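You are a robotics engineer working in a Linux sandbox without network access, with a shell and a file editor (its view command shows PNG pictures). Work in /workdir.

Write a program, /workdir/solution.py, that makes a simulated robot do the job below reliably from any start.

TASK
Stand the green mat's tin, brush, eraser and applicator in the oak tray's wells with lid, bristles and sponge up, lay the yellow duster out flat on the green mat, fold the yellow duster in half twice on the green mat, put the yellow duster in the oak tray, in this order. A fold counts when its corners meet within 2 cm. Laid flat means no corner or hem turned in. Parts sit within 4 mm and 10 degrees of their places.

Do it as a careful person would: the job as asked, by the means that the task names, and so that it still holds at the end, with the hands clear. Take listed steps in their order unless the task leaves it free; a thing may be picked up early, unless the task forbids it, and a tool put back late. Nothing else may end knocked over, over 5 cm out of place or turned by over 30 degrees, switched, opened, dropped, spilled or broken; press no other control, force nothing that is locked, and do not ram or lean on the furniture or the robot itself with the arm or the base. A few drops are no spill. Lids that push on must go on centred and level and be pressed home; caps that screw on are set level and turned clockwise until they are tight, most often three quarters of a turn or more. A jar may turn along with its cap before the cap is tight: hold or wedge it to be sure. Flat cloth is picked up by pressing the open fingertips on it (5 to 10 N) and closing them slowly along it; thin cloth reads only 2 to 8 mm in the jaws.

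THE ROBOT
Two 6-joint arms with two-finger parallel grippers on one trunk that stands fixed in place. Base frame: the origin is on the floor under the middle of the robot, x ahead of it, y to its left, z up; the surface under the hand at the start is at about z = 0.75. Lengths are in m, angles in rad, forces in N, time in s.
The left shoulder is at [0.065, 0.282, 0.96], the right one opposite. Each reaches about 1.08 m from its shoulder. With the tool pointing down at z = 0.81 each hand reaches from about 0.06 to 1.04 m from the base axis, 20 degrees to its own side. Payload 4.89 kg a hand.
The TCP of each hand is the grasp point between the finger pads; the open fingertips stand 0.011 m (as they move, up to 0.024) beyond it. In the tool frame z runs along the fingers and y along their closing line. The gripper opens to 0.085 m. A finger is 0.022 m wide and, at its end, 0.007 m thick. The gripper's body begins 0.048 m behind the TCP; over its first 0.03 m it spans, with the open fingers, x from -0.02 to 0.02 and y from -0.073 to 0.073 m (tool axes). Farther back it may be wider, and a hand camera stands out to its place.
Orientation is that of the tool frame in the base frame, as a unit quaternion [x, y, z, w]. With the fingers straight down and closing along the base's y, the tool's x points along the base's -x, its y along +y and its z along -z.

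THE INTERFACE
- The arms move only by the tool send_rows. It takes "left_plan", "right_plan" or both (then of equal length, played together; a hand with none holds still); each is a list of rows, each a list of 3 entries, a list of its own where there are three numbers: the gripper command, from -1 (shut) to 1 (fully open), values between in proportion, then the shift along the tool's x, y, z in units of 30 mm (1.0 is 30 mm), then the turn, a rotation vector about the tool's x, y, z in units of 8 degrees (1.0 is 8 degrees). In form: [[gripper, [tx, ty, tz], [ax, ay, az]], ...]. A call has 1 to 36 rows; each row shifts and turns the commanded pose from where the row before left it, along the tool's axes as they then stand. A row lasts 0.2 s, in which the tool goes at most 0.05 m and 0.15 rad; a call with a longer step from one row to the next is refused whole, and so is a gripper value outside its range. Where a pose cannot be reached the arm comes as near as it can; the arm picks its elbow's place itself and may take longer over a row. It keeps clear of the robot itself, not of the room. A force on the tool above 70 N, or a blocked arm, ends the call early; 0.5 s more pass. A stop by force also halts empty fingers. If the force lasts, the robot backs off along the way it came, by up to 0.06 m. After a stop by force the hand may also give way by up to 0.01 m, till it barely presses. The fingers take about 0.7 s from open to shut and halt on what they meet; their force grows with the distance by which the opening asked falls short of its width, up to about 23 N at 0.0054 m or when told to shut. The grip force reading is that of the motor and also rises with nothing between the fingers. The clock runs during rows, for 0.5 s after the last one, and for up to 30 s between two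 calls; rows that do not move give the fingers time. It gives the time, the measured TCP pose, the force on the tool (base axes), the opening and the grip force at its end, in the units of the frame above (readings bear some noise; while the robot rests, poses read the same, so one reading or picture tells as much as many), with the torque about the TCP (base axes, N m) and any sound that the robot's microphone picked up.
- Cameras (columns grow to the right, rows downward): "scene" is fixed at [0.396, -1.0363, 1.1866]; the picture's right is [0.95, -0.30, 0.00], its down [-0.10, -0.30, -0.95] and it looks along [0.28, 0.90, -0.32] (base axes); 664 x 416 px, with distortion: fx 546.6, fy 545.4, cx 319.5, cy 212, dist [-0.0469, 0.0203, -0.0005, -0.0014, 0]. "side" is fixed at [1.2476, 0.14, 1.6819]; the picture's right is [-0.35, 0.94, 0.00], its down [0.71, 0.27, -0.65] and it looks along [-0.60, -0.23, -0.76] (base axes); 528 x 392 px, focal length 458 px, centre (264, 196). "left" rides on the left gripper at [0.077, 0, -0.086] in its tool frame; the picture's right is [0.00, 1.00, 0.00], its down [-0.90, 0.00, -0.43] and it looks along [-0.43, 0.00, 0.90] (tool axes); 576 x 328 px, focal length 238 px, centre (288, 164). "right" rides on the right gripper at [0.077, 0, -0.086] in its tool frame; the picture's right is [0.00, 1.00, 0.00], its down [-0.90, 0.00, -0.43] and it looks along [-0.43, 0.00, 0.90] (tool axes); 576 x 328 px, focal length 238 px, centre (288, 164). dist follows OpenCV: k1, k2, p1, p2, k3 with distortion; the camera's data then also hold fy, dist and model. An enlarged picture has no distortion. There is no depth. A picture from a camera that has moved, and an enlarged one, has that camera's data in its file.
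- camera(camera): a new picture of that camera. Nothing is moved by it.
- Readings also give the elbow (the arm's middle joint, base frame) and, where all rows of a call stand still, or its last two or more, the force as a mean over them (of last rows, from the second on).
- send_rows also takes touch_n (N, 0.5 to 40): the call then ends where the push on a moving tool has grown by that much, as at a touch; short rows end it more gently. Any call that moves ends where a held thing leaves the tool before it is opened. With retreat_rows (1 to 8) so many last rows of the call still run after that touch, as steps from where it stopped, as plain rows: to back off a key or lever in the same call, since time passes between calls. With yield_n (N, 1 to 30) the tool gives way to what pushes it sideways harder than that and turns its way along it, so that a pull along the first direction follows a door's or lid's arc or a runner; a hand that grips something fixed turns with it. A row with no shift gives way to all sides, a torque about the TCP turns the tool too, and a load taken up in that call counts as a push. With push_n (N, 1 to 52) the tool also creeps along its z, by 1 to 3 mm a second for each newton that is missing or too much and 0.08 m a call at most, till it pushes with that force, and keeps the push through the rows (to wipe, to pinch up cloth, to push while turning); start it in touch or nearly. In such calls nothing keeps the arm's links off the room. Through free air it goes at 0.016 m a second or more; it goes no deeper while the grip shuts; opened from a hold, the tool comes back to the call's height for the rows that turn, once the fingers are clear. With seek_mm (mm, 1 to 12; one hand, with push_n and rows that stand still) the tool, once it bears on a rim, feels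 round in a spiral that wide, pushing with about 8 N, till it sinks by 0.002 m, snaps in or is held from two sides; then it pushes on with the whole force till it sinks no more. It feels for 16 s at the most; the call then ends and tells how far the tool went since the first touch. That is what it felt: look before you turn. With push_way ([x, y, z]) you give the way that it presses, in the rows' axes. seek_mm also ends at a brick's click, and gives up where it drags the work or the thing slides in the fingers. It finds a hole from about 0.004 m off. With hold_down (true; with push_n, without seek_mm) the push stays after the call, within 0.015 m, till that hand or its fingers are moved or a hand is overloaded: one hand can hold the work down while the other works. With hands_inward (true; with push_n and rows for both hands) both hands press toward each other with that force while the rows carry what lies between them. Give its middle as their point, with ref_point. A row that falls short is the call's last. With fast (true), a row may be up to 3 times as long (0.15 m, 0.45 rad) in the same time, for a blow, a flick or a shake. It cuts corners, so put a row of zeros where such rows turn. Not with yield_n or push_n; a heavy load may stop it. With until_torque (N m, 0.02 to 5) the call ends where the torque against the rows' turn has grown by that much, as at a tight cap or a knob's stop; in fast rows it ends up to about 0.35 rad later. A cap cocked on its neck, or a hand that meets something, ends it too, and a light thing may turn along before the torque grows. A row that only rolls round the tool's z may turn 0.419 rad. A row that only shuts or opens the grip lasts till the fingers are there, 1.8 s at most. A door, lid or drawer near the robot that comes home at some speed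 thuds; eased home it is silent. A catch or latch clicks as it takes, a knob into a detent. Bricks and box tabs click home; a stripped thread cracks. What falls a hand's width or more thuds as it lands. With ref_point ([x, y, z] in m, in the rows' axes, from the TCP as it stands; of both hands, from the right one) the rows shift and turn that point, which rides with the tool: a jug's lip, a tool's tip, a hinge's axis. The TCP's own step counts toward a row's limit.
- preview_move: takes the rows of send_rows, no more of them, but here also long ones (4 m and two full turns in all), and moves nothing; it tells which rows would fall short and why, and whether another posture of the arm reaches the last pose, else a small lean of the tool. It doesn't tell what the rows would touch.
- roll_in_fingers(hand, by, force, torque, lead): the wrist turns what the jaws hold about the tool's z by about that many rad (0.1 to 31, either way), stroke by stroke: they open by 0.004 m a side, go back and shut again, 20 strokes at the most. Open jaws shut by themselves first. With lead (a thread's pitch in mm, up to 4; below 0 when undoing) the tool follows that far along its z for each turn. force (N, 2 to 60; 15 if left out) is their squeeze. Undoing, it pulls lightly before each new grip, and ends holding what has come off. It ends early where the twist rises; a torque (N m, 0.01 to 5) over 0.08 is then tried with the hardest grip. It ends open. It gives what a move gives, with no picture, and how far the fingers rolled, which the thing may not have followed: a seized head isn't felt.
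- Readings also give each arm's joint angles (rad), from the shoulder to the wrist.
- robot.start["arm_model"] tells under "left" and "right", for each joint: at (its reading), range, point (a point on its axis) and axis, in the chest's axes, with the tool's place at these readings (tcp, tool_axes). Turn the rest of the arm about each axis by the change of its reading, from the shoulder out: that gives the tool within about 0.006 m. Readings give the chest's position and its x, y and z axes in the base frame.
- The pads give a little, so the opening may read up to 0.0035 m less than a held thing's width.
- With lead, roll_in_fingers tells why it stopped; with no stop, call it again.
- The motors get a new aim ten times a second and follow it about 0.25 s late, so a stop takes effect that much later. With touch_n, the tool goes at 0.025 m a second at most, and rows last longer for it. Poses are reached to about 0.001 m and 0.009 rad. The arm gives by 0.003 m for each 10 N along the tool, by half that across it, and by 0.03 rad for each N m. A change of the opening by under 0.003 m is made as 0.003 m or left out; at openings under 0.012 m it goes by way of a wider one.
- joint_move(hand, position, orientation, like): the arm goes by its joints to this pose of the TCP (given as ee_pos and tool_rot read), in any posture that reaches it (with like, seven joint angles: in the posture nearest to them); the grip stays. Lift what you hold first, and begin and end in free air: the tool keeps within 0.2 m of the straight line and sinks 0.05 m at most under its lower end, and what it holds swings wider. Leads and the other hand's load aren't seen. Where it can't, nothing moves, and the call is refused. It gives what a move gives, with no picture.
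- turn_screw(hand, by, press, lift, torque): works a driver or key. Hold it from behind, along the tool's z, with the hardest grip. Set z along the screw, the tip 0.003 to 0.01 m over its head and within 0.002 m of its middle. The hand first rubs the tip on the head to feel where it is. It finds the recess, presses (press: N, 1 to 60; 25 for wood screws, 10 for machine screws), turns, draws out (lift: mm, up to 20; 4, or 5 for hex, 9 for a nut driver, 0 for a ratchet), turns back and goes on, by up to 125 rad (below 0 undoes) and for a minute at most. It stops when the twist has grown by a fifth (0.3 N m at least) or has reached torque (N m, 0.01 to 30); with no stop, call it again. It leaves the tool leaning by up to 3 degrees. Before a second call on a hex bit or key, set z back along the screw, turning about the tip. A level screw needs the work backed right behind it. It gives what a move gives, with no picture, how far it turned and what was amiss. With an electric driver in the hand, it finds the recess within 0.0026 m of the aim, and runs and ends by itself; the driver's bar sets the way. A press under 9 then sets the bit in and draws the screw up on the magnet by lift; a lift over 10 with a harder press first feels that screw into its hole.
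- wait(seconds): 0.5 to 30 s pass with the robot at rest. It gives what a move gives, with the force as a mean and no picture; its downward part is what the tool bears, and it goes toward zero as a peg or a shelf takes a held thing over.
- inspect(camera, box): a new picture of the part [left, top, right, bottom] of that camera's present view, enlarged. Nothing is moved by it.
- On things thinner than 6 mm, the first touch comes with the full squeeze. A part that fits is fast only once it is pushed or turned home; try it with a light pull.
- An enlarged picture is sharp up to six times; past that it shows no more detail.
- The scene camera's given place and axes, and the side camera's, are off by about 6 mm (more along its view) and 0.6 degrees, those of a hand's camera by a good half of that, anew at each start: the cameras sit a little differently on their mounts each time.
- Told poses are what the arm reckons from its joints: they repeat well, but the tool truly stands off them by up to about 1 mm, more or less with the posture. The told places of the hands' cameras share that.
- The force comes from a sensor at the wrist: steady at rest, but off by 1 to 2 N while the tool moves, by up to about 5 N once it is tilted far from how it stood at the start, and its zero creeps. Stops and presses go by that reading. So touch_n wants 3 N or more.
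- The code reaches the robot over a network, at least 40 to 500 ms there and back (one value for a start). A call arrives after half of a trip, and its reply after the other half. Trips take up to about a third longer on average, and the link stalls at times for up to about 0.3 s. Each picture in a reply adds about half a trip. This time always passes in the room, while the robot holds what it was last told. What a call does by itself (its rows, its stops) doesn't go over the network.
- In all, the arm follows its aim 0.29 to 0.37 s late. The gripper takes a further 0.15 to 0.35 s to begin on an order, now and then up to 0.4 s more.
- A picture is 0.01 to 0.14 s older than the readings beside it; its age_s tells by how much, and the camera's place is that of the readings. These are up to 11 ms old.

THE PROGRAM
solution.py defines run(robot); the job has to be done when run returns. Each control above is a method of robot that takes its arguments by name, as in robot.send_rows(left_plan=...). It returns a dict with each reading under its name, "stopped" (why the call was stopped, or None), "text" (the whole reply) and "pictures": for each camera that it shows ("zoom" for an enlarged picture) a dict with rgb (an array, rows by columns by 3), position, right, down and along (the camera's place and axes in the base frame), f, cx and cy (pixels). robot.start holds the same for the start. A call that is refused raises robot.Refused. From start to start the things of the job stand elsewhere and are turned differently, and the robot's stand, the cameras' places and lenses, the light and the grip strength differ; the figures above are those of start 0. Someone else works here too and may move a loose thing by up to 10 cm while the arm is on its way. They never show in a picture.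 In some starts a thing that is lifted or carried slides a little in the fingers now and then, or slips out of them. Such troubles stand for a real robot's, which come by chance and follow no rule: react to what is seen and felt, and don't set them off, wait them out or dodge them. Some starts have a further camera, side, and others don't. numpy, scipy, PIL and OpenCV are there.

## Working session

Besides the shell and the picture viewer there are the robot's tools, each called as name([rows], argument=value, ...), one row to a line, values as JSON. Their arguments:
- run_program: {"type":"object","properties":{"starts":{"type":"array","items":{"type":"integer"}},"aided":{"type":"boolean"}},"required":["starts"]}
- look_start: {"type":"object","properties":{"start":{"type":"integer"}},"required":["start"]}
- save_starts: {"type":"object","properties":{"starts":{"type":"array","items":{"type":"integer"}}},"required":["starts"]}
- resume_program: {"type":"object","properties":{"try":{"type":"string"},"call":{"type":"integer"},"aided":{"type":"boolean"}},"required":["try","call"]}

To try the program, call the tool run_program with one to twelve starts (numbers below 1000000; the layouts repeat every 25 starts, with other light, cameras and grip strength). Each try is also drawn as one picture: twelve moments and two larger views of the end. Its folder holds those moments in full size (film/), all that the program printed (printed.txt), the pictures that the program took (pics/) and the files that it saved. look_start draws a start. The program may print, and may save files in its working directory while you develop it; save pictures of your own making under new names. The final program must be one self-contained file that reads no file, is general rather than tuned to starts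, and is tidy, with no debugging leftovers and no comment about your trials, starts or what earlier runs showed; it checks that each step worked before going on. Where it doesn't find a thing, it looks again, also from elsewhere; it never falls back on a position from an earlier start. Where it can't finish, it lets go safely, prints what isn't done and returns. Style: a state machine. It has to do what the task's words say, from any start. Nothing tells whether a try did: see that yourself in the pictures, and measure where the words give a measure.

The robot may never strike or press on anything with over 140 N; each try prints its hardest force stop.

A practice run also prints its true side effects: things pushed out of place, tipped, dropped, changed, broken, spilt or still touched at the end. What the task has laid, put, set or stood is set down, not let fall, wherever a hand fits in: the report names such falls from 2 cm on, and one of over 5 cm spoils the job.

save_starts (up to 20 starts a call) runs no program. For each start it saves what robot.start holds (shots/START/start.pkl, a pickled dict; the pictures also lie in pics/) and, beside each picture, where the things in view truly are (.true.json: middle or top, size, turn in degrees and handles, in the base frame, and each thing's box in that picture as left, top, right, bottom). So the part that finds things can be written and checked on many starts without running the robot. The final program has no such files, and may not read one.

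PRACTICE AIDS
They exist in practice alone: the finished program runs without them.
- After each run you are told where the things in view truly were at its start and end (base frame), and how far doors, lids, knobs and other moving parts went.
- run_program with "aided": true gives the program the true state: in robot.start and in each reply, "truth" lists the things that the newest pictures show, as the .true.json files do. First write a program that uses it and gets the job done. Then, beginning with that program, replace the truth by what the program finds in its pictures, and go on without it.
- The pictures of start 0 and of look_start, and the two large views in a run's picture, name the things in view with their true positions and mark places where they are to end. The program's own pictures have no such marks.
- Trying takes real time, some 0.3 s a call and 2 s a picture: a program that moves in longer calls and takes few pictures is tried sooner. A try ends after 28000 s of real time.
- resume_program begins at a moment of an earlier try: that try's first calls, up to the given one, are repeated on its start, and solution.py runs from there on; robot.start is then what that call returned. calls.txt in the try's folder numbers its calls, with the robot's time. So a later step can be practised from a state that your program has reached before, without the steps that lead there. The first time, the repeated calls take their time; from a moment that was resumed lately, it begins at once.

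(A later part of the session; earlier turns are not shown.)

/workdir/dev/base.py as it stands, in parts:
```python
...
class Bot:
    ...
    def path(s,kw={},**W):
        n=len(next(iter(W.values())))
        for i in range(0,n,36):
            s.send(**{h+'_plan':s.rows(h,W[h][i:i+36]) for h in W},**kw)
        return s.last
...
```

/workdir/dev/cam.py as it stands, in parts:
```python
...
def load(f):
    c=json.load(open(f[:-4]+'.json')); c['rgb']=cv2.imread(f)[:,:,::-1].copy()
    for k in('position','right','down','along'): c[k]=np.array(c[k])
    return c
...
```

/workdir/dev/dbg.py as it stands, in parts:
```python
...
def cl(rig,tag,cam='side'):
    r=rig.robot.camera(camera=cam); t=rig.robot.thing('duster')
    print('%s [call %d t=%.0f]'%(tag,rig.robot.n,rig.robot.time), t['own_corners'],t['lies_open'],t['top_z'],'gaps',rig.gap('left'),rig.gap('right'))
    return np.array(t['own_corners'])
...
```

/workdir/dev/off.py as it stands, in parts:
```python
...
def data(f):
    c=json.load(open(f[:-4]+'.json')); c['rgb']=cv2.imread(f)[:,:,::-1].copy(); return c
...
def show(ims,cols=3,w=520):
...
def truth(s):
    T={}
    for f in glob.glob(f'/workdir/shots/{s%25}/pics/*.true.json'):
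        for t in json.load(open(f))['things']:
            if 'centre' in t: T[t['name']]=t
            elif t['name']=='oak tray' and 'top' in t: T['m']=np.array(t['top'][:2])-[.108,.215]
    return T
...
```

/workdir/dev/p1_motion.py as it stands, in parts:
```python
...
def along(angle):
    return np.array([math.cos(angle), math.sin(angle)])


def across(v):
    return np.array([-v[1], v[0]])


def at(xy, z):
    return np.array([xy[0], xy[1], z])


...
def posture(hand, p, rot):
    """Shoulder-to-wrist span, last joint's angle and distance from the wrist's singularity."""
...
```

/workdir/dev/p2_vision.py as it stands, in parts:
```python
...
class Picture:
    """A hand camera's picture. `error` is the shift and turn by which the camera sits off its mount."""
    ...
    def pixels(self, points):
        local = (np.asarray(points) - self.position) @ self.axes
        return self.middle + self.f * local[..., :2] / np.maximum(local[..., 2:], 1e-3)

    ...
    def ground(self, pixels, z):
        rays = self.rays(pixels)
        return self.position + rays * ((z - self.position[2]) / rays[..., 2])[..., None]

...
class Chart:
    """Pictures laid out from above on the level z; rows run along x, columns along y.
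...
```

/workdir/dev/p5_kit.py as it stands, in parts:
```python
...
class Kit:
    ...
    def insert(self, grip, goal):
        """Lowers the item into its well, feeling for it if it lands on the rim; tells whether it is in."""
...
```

View /tmp/m.png

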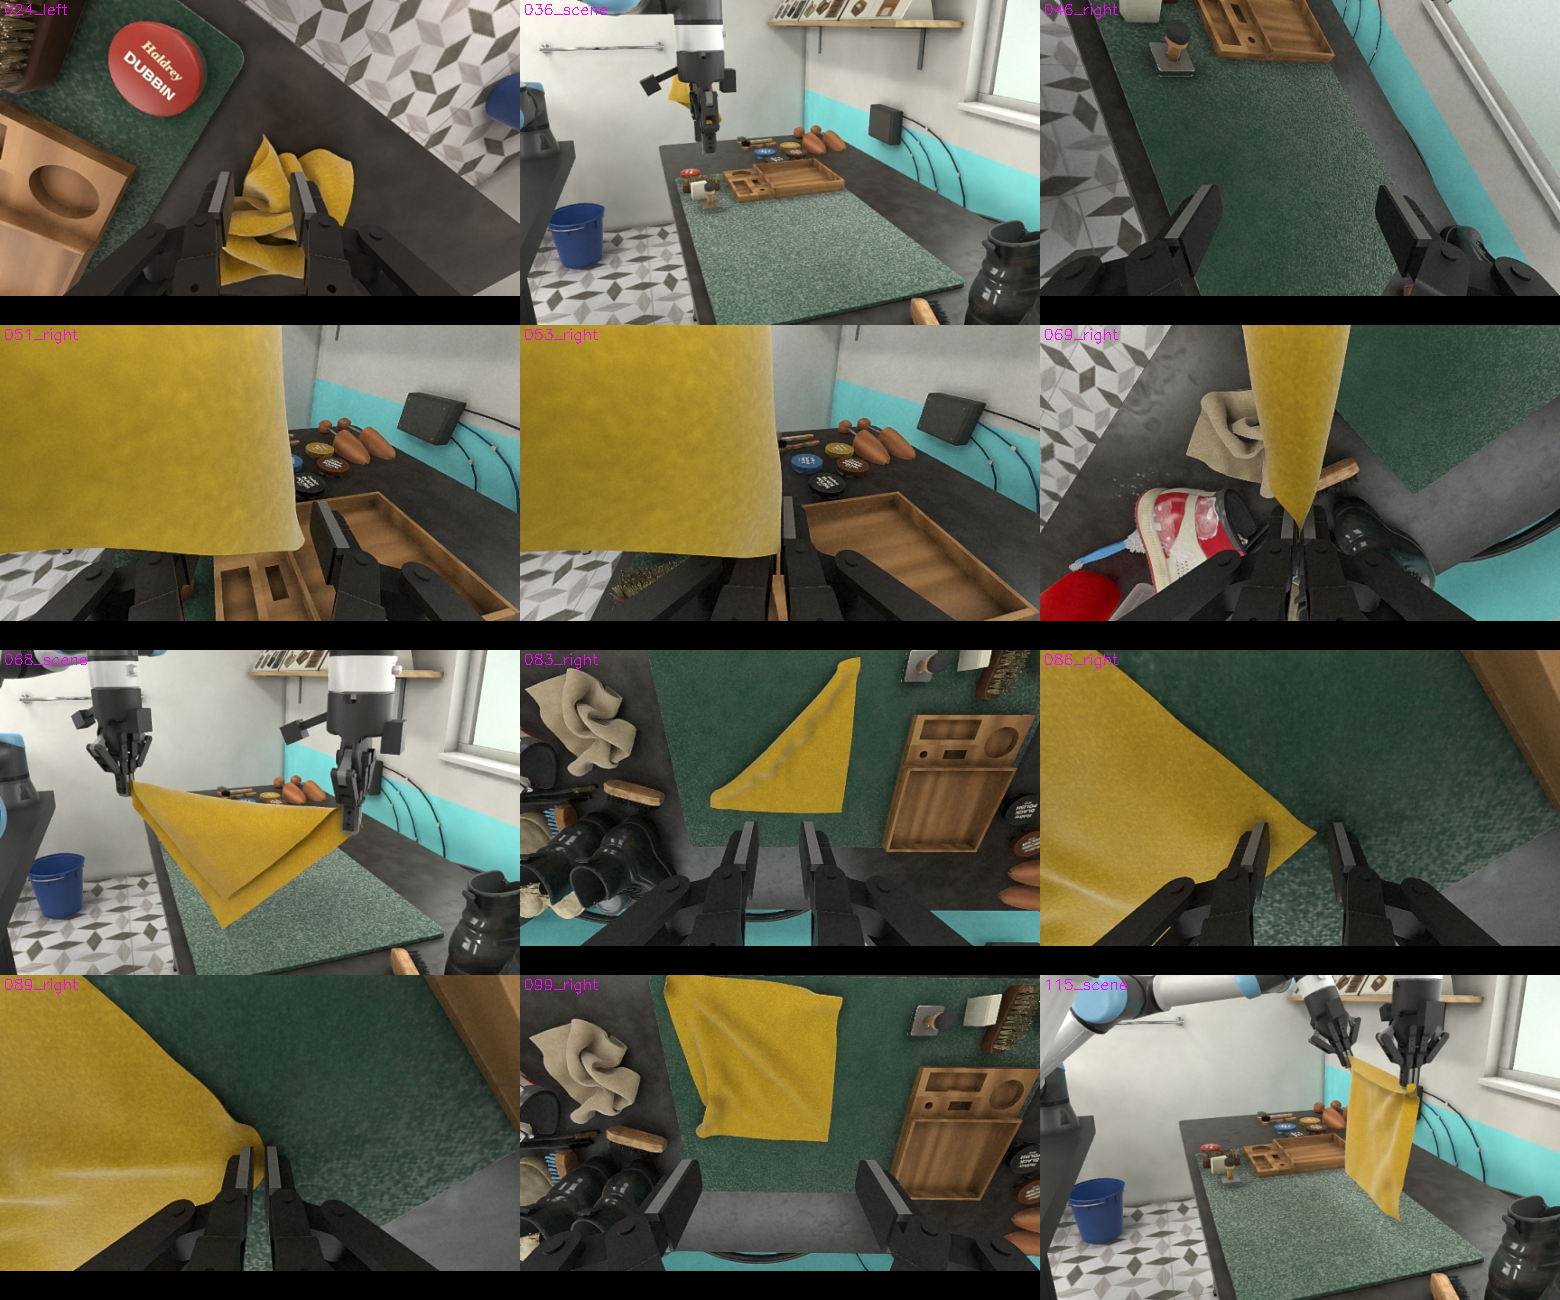

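```bash
cd /workdir/dev; python3 - <<'E'
from off import *
from p3_shapes import *
ims=[]
for s in range(25):
    T=truth(s)
    if 'yellow duster' not in T: print(s,'no');continue
    t=T['yellow duster']; c=np.array(t['centre'])
    print(s,T['m'].round(2),'rel',(c[:2]-T['m']).round(3),'top',t['top_z'],[tuple((np.array(k)-[*c[:2],0]).round(3)) for k in t['own_corners']].__repr__().replace('np.float64',''))
    best=None
    for cam in ('left','side'):
        fs=glob.glob(f'/workdir/shots/{s}/pics/000_{cam}.png')
        if not fs: continue
        p=Picture(data(fs[0]),np.zeros(6))
        if cam=='side': p.free[:]=1
        ch=Chart([p],c,0.14,0.77,0.001)
        if best is None or ch.seen.mean()>best[0]+0.2: best=(ch.seen.mean(),ch,p)
    _,ch,p=best
    im=np.ascontiguousarray(ch.rgb.astype(np.uint8))
    for k,q in enumerate(t['own_corners']):
        g=p.ground(p.pixels(np.array(q)),0.77)[:2]; i=(g-ch.origin)/ch.cell
        cv2.circle(im,(int(i[1]),int(i[0])),4,(255,0,0),1); cv2.putText(im,str(k),(int(i[1])+4,int(i[0])),0,0.45,(255,255,255))
    cv2.putText(im,str(s),(3,15),0,0.6,(255,0,255),2)
    ims.append(im)
show(ims,7,220)
E
```

```text
0 [ 0.7  -0.19] rel [-0.095  0.453] top 0.809 [((-0.102), (0.019), (0.759)), ((-0.08), (-0.06), (0.759)), ((0.087), (0.012), (0.751)), ((0.007), (0.116), (0.751))]
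1 [ 0.85 -0.09] rel [-0.12   0.524] top 0.811 [((-0.104), (0.033), (0.751)), ((-0.102), (-0.047), (0.76)), ((0.079), (0.006), (0.751)), ((0.05), (0.113), (0.753))]
2 [ 0.85 -0.09] rel [-0.104  0.504] top 0.799 [((-0.113), (-0.003), (0.751)), ((-0.083), (-0.073), (0.76)), ((0.079), (0.024), (0.751)), ((0.036), (0.114), (0.753))]
3 [ 0.85 -0.14] rel [-0.095  0.443] top 0.797 [((-0.098), (0.039), (0.751)), ((-0.094), (-0.042), (0.758)), ((0.093), (0.003), (0.751)), ((0.022), (0.102), (0.751))]
4 [ 0.85 -0.29] rel [-0.106  0.484] top 0.806 [((-0.121), (0.021), (0.757)), ((-0.087), (-0.051), (0.761)), ((0.087), (0.007), (0.751)), ((0.0), (0.101), (0.751))]
5 [ 0.7  -0.14] rel [-0.09   0.486] top 0.811 [((-0.092), (0.033), (0.751)), ((-0.097), (-0.045), (0.76)), ((0.101), (-0.004), (0.751)), ((0.086), (0.08), (0.751))]
6 [ 0.75 -0.24] rel [-0.117  0.521] top 0.801 [((-0.102), (0.005), (0.751)), ((-0.08), (-0.071), (0.761)), ((0.098), (0.017), (0.751)), ((-0.016), (0.099), (0.751))]
7 [ 0.75 -0.09] rel [-0.102  0.523] top 0.808 [((-0.086), (0.018), (0.751)), ((-0.078), (-0.053), (0.765)), ((0.086), (0.012), (0.751)), ((-0.007), (0.094), (0.751))]
8 [ 0.75 -0.24] rel [-0.118  0.485] top 0.797 [((-0.072), (0.049), (0.751)), ((-0.101), (-0.027), (0.76)), ((0.09), (-0.019), (0.751)), ((0.078), (0.085), (0.751))]
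9 [ 0.75 -0.24] rel [-0.124  0.497] top 0.802 [((-0.097), (0.042), (0.751)), ((-0.099), (-0.038), (0.759)), ((0.085), (-0.008), (0.751)), ((0.036), (0.106), (0.768))]
10 [ 0.85 -0.09] rel [-0.1    0.535] top 0.818 [((-0.091), (0.024), (0.751)), ((-0.087), (-0.056), (0.76)), ((0.083), (0.018), (0.751)), ((0.05), (0.108), (0.751))]
11 [ 0.75 -0.24] rel [-0.112  0.459] top 0.804 [((-0.09), (0.007), (0.751)), ((-0.086), (-0.066), (0.759)), ((0.099), (0.015), (0.751)), ((-0.022), (0.089), (0.751))]
12 [ 0.8  -0.14] rel [-0.09   0.445] top 0.811 [((-0.105), (0.013), (0.767)), ((-0.086), (-0.059), (0.758)), ((0.097), (0.025), (0.751)), ((-0.011), (0.084), (0.751))]
13 [ 0.7  -0.19] rel [-0.098  0.49 ] top 0.812 [((-0.085), (0.041), (0.756)), ((-0.094), (-0.043), (0.759)), ((0.096), (0.009), (0.751)), ((0.01), (0.107), (0.751))]
14 [ 0.75 -0.19] rel [-0.11   0.526] top 0.811 [((-0.093), (0.002), (0.751)), ((-0.077), (-0.074), (0.76)), ((0.097), (0.03), (0.751)), ((0.017), (0.122), (0.751))]
15 [ 0.85 -0.14] rel [-0.103  0.488] top 0.811 [((-0.092), (0.041), (0.751)), ((-0.089), (-0.043), (0.762)), ((0.092), (-0.016), (0.751)), ((0.016), (0.095), (0.751))]
16 [ 0.75 -0.24] rel [-0.118  0.45 ] top 0.811 [((-0.104), (0.048), (0.754)), ((-0.1), (-0.026), (0.759)), ((0.089), (-0.01), (0.751)), ((0.006), (0.071), (0.753))]
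17 [ 0.85 -0.09] rel [-0.095  0.487] top 0.8 [((-0.084), (0.033), (0.751)), ((-0.105), (-0.036), (0.759)), ((0.105), (-0.033), (0.751)), ((0.059), (0.099), (0.758))]
18 [ 0.8  -0.19] rel [-0.133  0.496] top 0.813 [((-0.083), (0.028), (0.755)), ((-0.087), (-0.046), (0.76)), ((0.102), (-0.001), (0.751)), ((0.006), (0.095), (0.758))]
19 [ 0.85 -0.14] rel [-0.098  0.518] top 0.802 [((-0.099), (0.005), (0.751)), ((-0.098), (-0.063), (0.758)), ((0.085), (0.02), (0.751)), ((0.056), (0.131), (0.751))]
20 [ 0.8  -0.24] rel [-0.103  0.512] top 0.807 [((-0.103), (0.02), (0.767)), ((-0.088), (-0.054), (0.76)), ((0.094), (0.003), (0.751)), ((0.058), (0.104), (0.759))]
21 [ 0.7  -0.19] rel [-0.098  0.524] top 0.799 [((-0.092), (0.009), (0.751)), ((-0.085), (-0.07), (0.76)), ((0.081), (0.025), (0.751)), ((-0.019), (0.087), (0.761))]
22 [ 0.85 -0.14] rel [-0.105  0.447] top 0.797 [((-0.078), (0.018), (0.751)), ((-0.101), (-0.042), (0.76)), ((0.096), (-0.018), (0.751)), ((0.04), (0.093), (0.751))]
23 [ 0.75 -0.29] rel [-0.128  0.441] top 0.808 [((-0.085), (0.032), (0.751)), ((-0.092), (-0.046), (0.759)), ((0.095), (0.003), (0.751)), ((-0.003), (0.087), (0.751))]
24 [ 0.75 -0.19] rel [-0.11   0.525] top 0.806 [((-0.081), (0.012), (0.751)), ((-0.084), (-0.06), (0.76)), ((0.078), (0.011), (0.755)), ((0.048), (0.108), (0.751))]
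```

View /tmp/m.png

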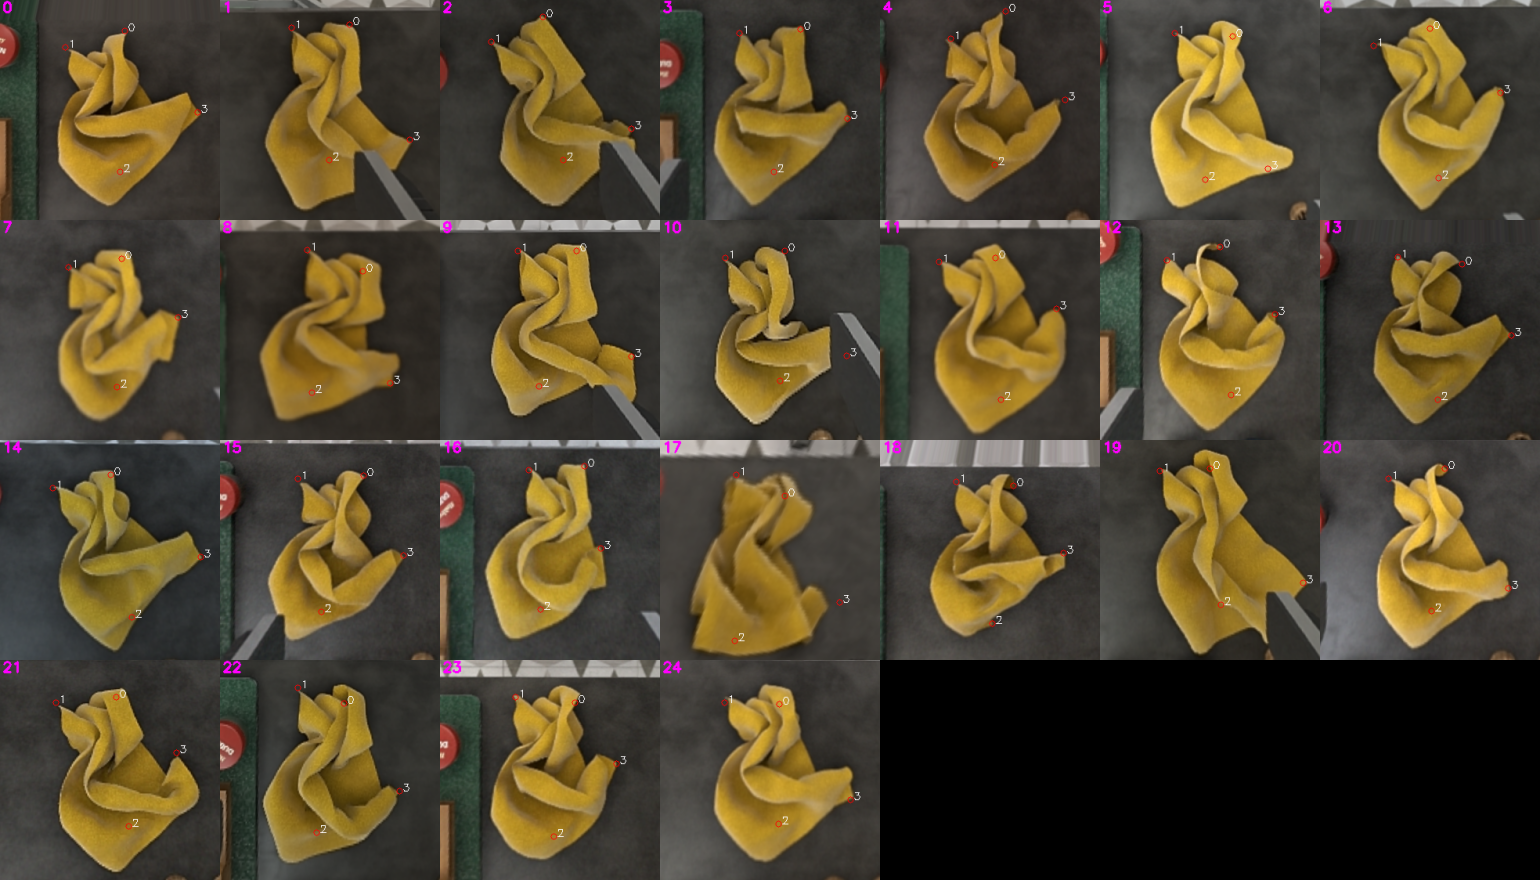

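```bash
cd /workdir; grep -n -A6 "def level" runs/007_start0/solution.py; cat runs/007_start0/printed.txt | cut -c1-230; grep -E "wait|hang|turn" runs/004_start0/printed.txt | cut -c1-200; grep -E "angles" runs/007_start0/log.txt | head -2; sed -n '/^def run/,$p' runs/032_start0/solution.py; cat runs/032_start0/printed.txt | cut -c1-220
```

```text
5:def level(az,pitch=0.0):
6-    z=at(along(az)*math.cos(pitch),-math.sin(pitch)); y=at(across(along(az)),0)*-1
7-    return np.column_stack([np.cross(y,z),y,z])
8-def run(robot):
9-    robot=Spy(robot); r=Rig(robot); r.asked['left']=0
10-    P=lambda h,x,y,z,yaw=0,lean=(0,0):(np.array([x,y,z]),reaching(h,np.array([x,y,z]),yaw,lean))
11-    R=level(0.6); print(R, posture('right',np.array([0.45,-0.25,0.92]),R))
[[ 0.          0.56464247  0.82533561]
 [ 0.         -0.82533561  0.56464247]
 [ 1.         -0.         -0.        ]] (0.19738000562039104, 3.141592653589793, np.float64(0.3688293679857808))
hang [call 5 t=58] [[0.574, -0.085, 1.015], [0.569, -0.052, 1.27], [0.596, -0.055, 1.048], [0.651, -0.055, 0.914]] 0.16 1.294 gaps 0.0016 0.0852
rad -0.06871188311290763 az 1.353258300969846
pre [call 8 t=60] [[0.575, -0.083, 1.014], [0.57, -0.052, 1.27], [0.595, -0.052, 1.048], [0.657, -0.053, 0.915]] 0.16 1.294 gaps 0.0016 0.0604
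at [call 10 t=62] [[0.575, -0.083, 1.014], [0.57, -0.052, 1.27], [0.596, -0.052, 1.047], [0.656, -0.052, 0.914]] 0.16 1.294 gaps 0.0016 0.0604
shut [call 12 t=64] [[0.573, -0.087, 1.015], [0.57, -0.052, 1.27], [0.595, -0.055, 1.047], [0.654, -0.044, 0.913]] 0.16 1.294 gaps 0.0016 0.0016
shut [call 13 t=64] [[0.573, -0.087, 1.015], [0.57, -0.052, 1.27], [0.594, -0.055, 1.047], [0.654, -0.044, 0.913]] 0.16 1.294 gaps 0.0016 0.0016
[(0.7976746622423283, -0.17943449956511803, np.float64(0.9999801526726227)), (0.573788630763118, 0.31417782325794086, np.float64(1.0))]
up [call 15 t=69] [[0.5, -0.492, 0.78], [0.425, -0.349, 1.0], [0.531, -0.487, 0.825], [0.655, -0.578, 1.006]] 0.27 1.029 gaps 0.0016 0.0016
stretch 0.170 [call 18 t=71] [[0.511, -0.482, 0.788], [0.411, -0.335, 1.0], [0.532, -0.475, 0.829], [0.67, -0.593, 1.005]] 0.25 1.029 gaps 0.0016 0.0016
[-0.2 -0.4  0. ] [-0.6 -0.5  0.2]
stretch 0.180 [call 20 t=72] [[0.532, -0.463, 0.79], [0.403, -0.327, 1.0], [0.541, -0.465, 0.836], [0.677, -0.599, 1.005]] 0.22 1.029 gaps 0.0016 0.0016
[-0.5 -0.4  0.4] [-0.2 -0.3  0.3]
stretch 0.185 [call 22 t=74] [[0.533, -0.463, 0.793], [0.4, -0.324, 1.0], [0.541, -0.465, 0.84], [0.68, -0.603, 1.005]] 0.21 1.029 gaps 0.0016 0.0016
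[-0.1 -0.3  0. ] [-0.8 -0.5  0.5]
stretch 0.190 [call 24 t=75] [[0.531, -0.466, 0.797], [0.396, -0.32, 1.0], [0.533, -0.47, 0.85], [0.684, -0.607, 1.005]] 0.22 1.029 gaps 0.0016 0.0016
[-0.5 -0.3 -0.2] [-0.4 -0.1 -0.1]
  stopped: stopped in row 10 (right hand): the force on the tool changed by as much as was asked; the commanded pose now lies on the row's line, as far along as the tool got
  stopped: stopped in row 7 (right hand): the force on the tool changed by as much as was asked; the commanded pose now lies on the row's line, as far along as the tool got
  stopped: stopped in row 6 (right hand): the force on the tool changed by as much as was asked; the commanded pose now lies on the row's line, as far along as the tool got
  stopped: stopped in row 6 (right hand): the force on the tool changed by as much as was asked; the commanded pose now lies on the row's line, as far along as the tool got
  stopped: stopped in row 6 (right hand): the force on the tool changed by as much as was asked; the commanded pose now lies on the row's line, as far along as the tool got
hang ([[0.545, 0.192, 0.975], [0.524, 0.209, 1.231], [0.538, 0.222, 1.01], [0.612, 0.288, 0.887]], 0.18, 1.256, [0.555, 0.23, 1.064])
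hang ([[0.587, -0.108, 0.973], [0.584, -0.083, 1.23], [0.612, -0.087, 1.006], [0.667, -0.102, 0.873]], 0.16, 1.253, [0.615, -0.085, 1.057])
wait ([[0.59, -0.114, 0.973], [0.584, -0.082, 1.23], [0.611, -0.085, 1.006], [0.664, -0.084, 0.872]], 0.16, 1.253, [0.616, -0.081, 1.057])
wait ([[0.587, -0.113, 0.973], [0.584, -0.082, 1.23], [0.61, -0.087, 1.006], [0.664, -0.093, 0.872]], 0.16, 1.253, [0.615, -0.083, 1.057])
wait ([[0.591, -0.113, 0.972], [0.584, -0.082, 1.23], [0.611, -0.085, 1.006], [0.671, -0.086, 0.873]], 0.16, 1.253, [0.617, -0.082, 1.057])
wait ([[0.586, -0.112, 0.973], [0.584, -0.082, 1.23], [0.609, -0.085, 1.006], [0.67, -0.092, 0.873]], 0.16, 1.253, [0.616, -0.083, 1.057])
turn ([[0.597, -0.117, 0.971], [0.584, -0.088, 1.229], [0.611, -0.085, 1.005], [0.668, -0.073, 0.871]], 0.16, 1.252, [0.615, -0.081, 1.056])
turn ([[0.615, -0.112, 0.969], [0.586, -0.097, 1.227], [0.607, -0.079, 1.004], [0.648, -0.036, 0.869]], 0.16, 1.251, [0.61, -0.074, 1.054])
turn ([[0.626, -0.097, 0.968], [0.59, -0.103, 1.227], [0.598, -0.076, 1.003], [0.608, -0.019, 0.868]], 0.16, 1.25, [0.6, -0.07, 1.053])
def run(robot):
    robot=Spy(robot); r=Rig(robot); h='right'
    C=cl(r,'start')
    xn=np.sort(C[:,0])[:2].mean(); xf=np.sort(C[:,0])[2:].mean(); yl=np.sort(C[:,1])[2:].mean(); yr=np.sort(C[:,1])[:2].mean()
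    press(r,{'left':((xn+0.004,yl-0.043),0),'right':((xn+0.004,yr+0.043),0)},come=(-0.012,0))
    C=cl(r,'pressed')
    xn=np.sort(C[:,0])[:2].mean(); xm=(xn+xf)/2; ym=(yl+yr)/2; half=(yl-yr)/2-0.012
    Y={'left':-math.pi/2,'right':-math.pi/2}
    pinchb(r,{'left':((xm,ym+half),Y['left']),'right':((xm,ym-half),Y['right'])},gap=0.04)
    run2(r,[pair((xm,ym),0.85,0,half,Y),pair((xm+0.04,ym),0.95,0,half,Y)],0.03)
    run2(r,[pair((x,ym),z,0,half,Y,l) for x,z,l in [(.73,.925,.1),(.68,.90,.2),(.56,.81,.5),(.525,.793,.7)]],0.02)
    r.fingers(HANDS,[0.02]); run2(r,[pair((.48,ym),.805,0,half,Y,.7),pair((.47,ym),.88,0,half,Y,.7)],0.02)
    r.play(r.route({'left':[P('left',0.50,0.25,1.0)],'right':[P('right',0.60,-0.3,0.95,0)]}))
    C=cl(r,'strip','right')
    yl=np.sort(C[:,1])[2:].max(); yr=np.sort(C[:,1])[:2].mean()
    fold2(r,h,C[:,0].mean()-0.065,yl,yr)
    def view(tag):
        r.go(h,(r.aim[h][0]*[1,1,0]+[0,0,0.87],r.aim[h][1]),P(h,0.60,-0.41,0.86,0,(0.1,0))); C=cl(r,tag,'right'); print(spread(C)); return C
    C=view('folded')
    press(r,{h:((C[:,0].max()-0.04,yr+0.012),math.pi/2)},come=(0,-0.035)); C=view('pressed')
    carry(r,h,(C[:,0].mean()-0.07,(yl+yr)/2))
start [call 1 t=180] [[0.809, -0.44, 0.76], [0.807, -0.155, 0.77], [0.528, -0.147, 0.774], [0.515, -0.434, 0.76]] 0.96 0.774 gaps 0.0848 0.0852
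pressed [call 6 t=188] [[0.803, -0.442, 0.76], [0.804, -0.155, 0.769], [0.514, -0.154, 0.769], [0.507, -0.421, 0.76]] 0.95 0.782 gaps 0.06 0.0604
pinch left [-0.2  0.2  7.8] [ 0.6598 -0.1636  0.7841] 0.0024
pinch right [ 2.  -0.5  5.1] [ 0.6599 -0.4249  0.7844] 0.0036
strip [call 15 t=212] [[0.651, -0.45, 0.76], [0.671, -0.157, 0.772], [0.672, -0.148, 0.76], [0.664, -0.438, 0.768]] 0.52 0.777 gaps 0.0204 0.02
   torque [0.15, 0.02, 0.06] [-0.8 -1.1  3.9] 0.7808
    [0.2 2.9 3.9]
edge right [ 0.5993 -0.188   0.7862] 0.004 0.004
down [call 22 t=224] [[0.653, -0.45, 0.76], [0.663, -0.374, 0.792], [0.662, -0.368, 0.767], [0.664, -0.438, 0.769]] 0.27 0.803 gaps 0.0204 0.004
open [call 24 t=225] [[0.653, -0.45, 0.76], [0.668, -0.424, 0.778], [0.665, -0.379, 0.783], [0.664, -0.438, 0.769]] 0.27 0.793 gaps 0.0204 0.02
folded [call 27 t=230] [[0.653, -0.45, 0.76], [0.671, -0.428, 0.767], [0.667, -0.423, 0.776], [0.665, -0.439, 0.767]] 0.27 0.78 gaps 0.0204 0.02
0.034
pressed [call 33 t=241] [[0.654, -0.454, 0.76], [0.673, -0.435, 0.764], [0.666, -0.443, 0.769], [0.666, -0.441, 0.762]] 0.26 0.781 gaps 0.0204 0.06
0.027
   torque [-0.16, 0.08, 0.0] [-1.   0.1  8. ] 0.7808
    [-0.9  3.8  7.5]
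edge right [ 0.5949 -0.3352  0.7874] 0.006 0.0032
pinched [call 39 t=250] [[0.657, -0.456, 0.76], [0.674, -0.437, 0.764], [0.668, -0.44, 0.77], [0.667, -0.441, 0.762]] 0.22 0.79 gaps 0.0204 0.0032
up [call 41 t=252] [[0.639, -0.37, 0.81], [0.655, -0.376, 0.839], [0.663, -0.402, 0.842], [0.66, -0.356, 0.819]] 0.08 0.973 gaps 0.0204 0.0032
0.052
over [call 43 t=256] [[0.874, 0.052, 0.804], [0.873, 0.067, 0.83], [0.889, 0.081, 0.834], [0.854, 0.063, 0.808]] 0.08 0.969 gaps 0.0204 0.0032
down [call 45 t=260] [[0.874, 0.07, 0.766], [0.87, 0.072, 0.766], [0.868, 0.078, 0.767], [0.854, 0.08, 0.766]] 0.19 0.811 gaps 0.0204 0.0032
end [call 49 t=267] [[0.869, 0.069, 0.766], [0.863, 0.08, 0.766], [0.859, 0.089, 0.766], [0.848, 0.08, 0.765]] 0.21 0.802 gaps 0.0204 0.0292
0.024
```

```bash
cd /workdir; python3 - <<'E'
import pickle,sys
sys.path.insert(0,'dev')
from p1_motion import *
np.set_printoptions(precision=3,suppress=True)
s=pickle.load(open('shots/0/start.pkl','rb'))
for h in ('left','right'):
    m=s['arm_model'][h]
    for k,v in m.items():
        print(h,k,v)
def level(az,pitch=0.0):
    z=at(along(az)*math.cos(pitch),-math.sin(pitch)); y=at(across(along(az)),0)*-1
    return np.column_stack([np.cross(y,z),y,z])
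for az in (-0.6,-0.2,0.2,0.6,1.0,1.35,1.6):
    print(az,[np.round(posture('right',np.array([0.655,-0.053,0.93]),level(az,p)),2) for p in (0,0.1,0.3,0.6)])
E
grep -n "^ *[3-9] \|^ *1[0-3] " runs/007_start0/calls.txt | head -3; sed -n 33,46p runs/007_start0/calls.txt | cut -c1-200; cat runs/007_start0/log.txt | cut -c1-330 | sed -n 1,11p
```

```text
left at [-0.04136, 0.18117, 0.0, 1.65038, 1.83137, 1.5708, -0.03892]
left range [[-2.96706, 2.96706], [-1.65806, 1.95477], [0.0, 0.0], [0.03491, 2.86234], [-1.15192, 4.76475], [-2.96706, 2.96706], [-3.05433, 3.05433]]
left point [[0.06, 0.42, 0.0], [0.0657, 0.2821, 0.0], [0.0657, 0.2821, 0.0], [0.1368, 0.4162, 0.418], [0.5153, 0.4319, 0.317], [0.5205, 0.305, 0.317], [0.6204, 0.3091, 0.217]]
left axis [[0.0, 0.0, -1.0], [-0.0414, 0.9991, 0.0], [0.0, 0.0, 0.0], [-0.0414, 0.9991, 0.0], [0.0414, -0.9991, 0.0], [0.9991, 0.0414, -0.0002], [0.0002, 0.0, 1.0]]
left slides [False, False, False, False, False, False, False]
left tcp [0.6204, 0.3091, 0.0749]
left tool_axes [[-1.0, -0.0025, 0.0002], [-0.0025, 1.0, 0.0], [-0.0002, 0.0, -1.0]]
right at [0.15289, 0.344, 0.0, 1.51111, 1.85511, 1.57045, 0.15341]
right range [[-2.96706, 2.96706], [-1.65806, 1.95477], [0.0, 0.0], [0.03491, 2.86234], [-1.15192, 4.76475], [-2.96706, 2.96706], [-3.05433, 3.05433]]
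right point [[0.06, -0.42, 0.0], [0.039, -0.2836, 0.0], [0.039, -0.2836, 0.0], [0.2006, -0.3913, 0.4001], [0.5725, -0.334, 0.2902], [0.5531, -0.2084, 0.2902], [0.652, -0.1932, 0.1902]]
right axis [[0.0, 0.0, 1.0], [-0.1523, 0.9883, 0.0], [0.0, 0.0, 0.0], [-0.1523, 0.9883, 0.0], [0.1523, -0.9883, 0.0], [-0.9883, -0.1523, -0.0001], [0.0, 0.0004, -1.0]]
right slides [False, False, False, False, False, False, False]
right tcp [0.652, -0.1931, 0.0481]
right tool_axes [[-1.0, 0.0005, 0.0], [0.0005, 1.0, 0.0004], [0.0, 0.0004, -1.0]]
-0.6 [array([0.64, 3.14, 0.27]), array([ 0.6 , -2.81,  0.29]), array([ 0.55, -2.37,  0.4 ]), array([ 0.54, -2.13,  0.63])]
-0.2 [array([0.55, 3.14, 0.69]), array([ 0.53, -3.04,  0.69]), array([ 0.5 , -2.85,  0.73]), array([ 0.49, -2.65,  0.82])]
0.2 [array([0.48, 3.14, 0.97]), array([ 0.46, -3.12,  0.97]), array([ 0.44, -3.07,  0.97]), array([ 0.44, -3.01,  0.98])]
0.6 [array([0.46, 3.14, 0.93]), array([0.44, 3.1 , 0.93]), array([0.42, 3.03, 0.94]), array([0.42, 2.95, 0.96])]
1.0 [array([0.49, 3.14, 0.59]), array([0.47, 3.01, 0.6 ]), array([0.44, 2.77, 0.65]), array([0.44, 2.55, 0.78])]
1.35 [array([0.56, 3.14, 0.21]), array([0.51, 2.72, 0.24]), array([0.47, 2.25, 0.37]), array([0.47, 2.06, 0.61])]
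1.6 [array([0.6 , 0.  , 0.04]), array([0.51, 1.17, 0.11]), array([0.51, 1.48, 0.3 ]), array([0.52, 1.62, 0.57])]
3:3 3.7 s send_rows
4:4 6.2 s send_rows
5:5 7.8 s send_rows
33 54.9 s send_rows
34 57.5 s wait
35 57.5 s camera
36 57.7 s camera
37 60.0 s send_rows
38 60.1 s camera
39 61.6 s send_rows
40 61.7 s camera
41 63.5 s send_rows
42 63.6 s camera
43 63.7 s camera
44 69.0 s send_rows
45 69.0 s camera
46 69.2 s camera
1 send_rows {'right_plan': 36} real=15.9 stopped=None time=49.6 left_ee_pos=[0.5362, 0.2095, 1.2505] left_wrist_force=[-0.4, -0.6, -0.1] left_finger_gap=0.0016 left_finger_force=8.7 right_ee_pos=[0.4997, -0.3575, 0.957] right_wrist_force=[0.2, -1.6, -2.2] right_finger_gap=0.0852 right_finger_force=0.1
2 send_rows {'right_plan': 13} real=5.1 stopped=None time=52.0 left_ee_pos=[0.5364, 0.2094, 1.2505] left_wrist_force=[-0.2, -0.7, -0.2] left_finger_gap=0.0016 left_finger_force=8.6 right_ee_pos=[0.5005, -0.3244, 0.941] right_wrist_force=[-0.2, -1.2, -3.1] right_finger_gap=0.0852 right_finger_force=0.1 right hand out of reach, ap
3 send_rows {'left_plan': 11} real=6.3 stopped=None time=54.9 left_ee_pos=[0.5798, -0.0501, 1.2903] left_wrist_force=[-0.4, 0.4, -0.1] left_finger_gap=0.0016 left_finger_force=8.4 right_ee_pos=[0.5001, -0.3241, 0.9414] right_wrist_force=[0.2, -1.4, -2.8] right_finger_gap=0.0852 right_finger_force=0.0
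4 wait {'seconds': 2} real=4.9 stopped=None time=57.5 left_ee_pos=[0.58, -0.0498, 1.2904] left_wrist_force=[-0.1, 0.2, 0.0] left_mean force=[-0.23, 0.2, -0.03] left_finger_gap=0.0016 left_finger_force=8.3 right_ee_pos=[0.5002, -0.3241, 0.9413] right_wrist_force=[0.2, -1.6, -2.7] right_mean force=[0.39, -1.47, -2.77] right_finger
5 camera {'camera': 'side'} real=0.8 stopped=None taken=
6 camera {'camera': 'right'} real=0.7 stopped=None taken=
7 send_rows {'right_plan': 7} real=4.3 stopped=None time=60.0 left_ee_pos=[0.5801, -0.0496, 1.2904] left_wrist_force=[0.2, -0.2, 0.1] left_finger_gap=0.0016 left_finger_force=8.3 right_ee_pos=[0.6244, -0.1513, 0.9389] right_wrist_force=[0.9, -1.4, -2.5] right_finger_gap=0.0604 right_finger_force=0.0
8 camera {'camera': 'right'} real=1.2 stopped=None taken=
9 send_rows {'right_plan': 4} real=3.5 stopped=None time=61.6 left_ee_pos=[0.5805, -0.0493, 1.2902] left_wrist_force=[-0.1, -0.1, 0.3] left_finger_gap=0.0016 left_finger_force=8.3 right_ee_pos=[0.6511, -0.0572, 0.9299] right_wrist_force=[0.7, -1.7, -2.0] right_finger_gap=0.0604 right_finger_force=0.1
10 camera {'camera': 'right'} real=0.7 stopped=None taken=
11 send_rows {'right_plan': 1} real=3.6 stopped=None time=63.5 left_ee_pos=[0.5804, -0.0494, 1.2903] left_wrist_force=[-0.2, -0.1, 0.1] left_mean force=[-0.23, -0.22, 0.1] left_finger_gap=0.0016 left_finger_force=8.6 right_ee_pos=[0.6511, -0.0574, 0.9301] right_wrist_force=[0.9, -1.5, -2.2] right_mean force=[0.76, -1.54, -2.32] 
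```

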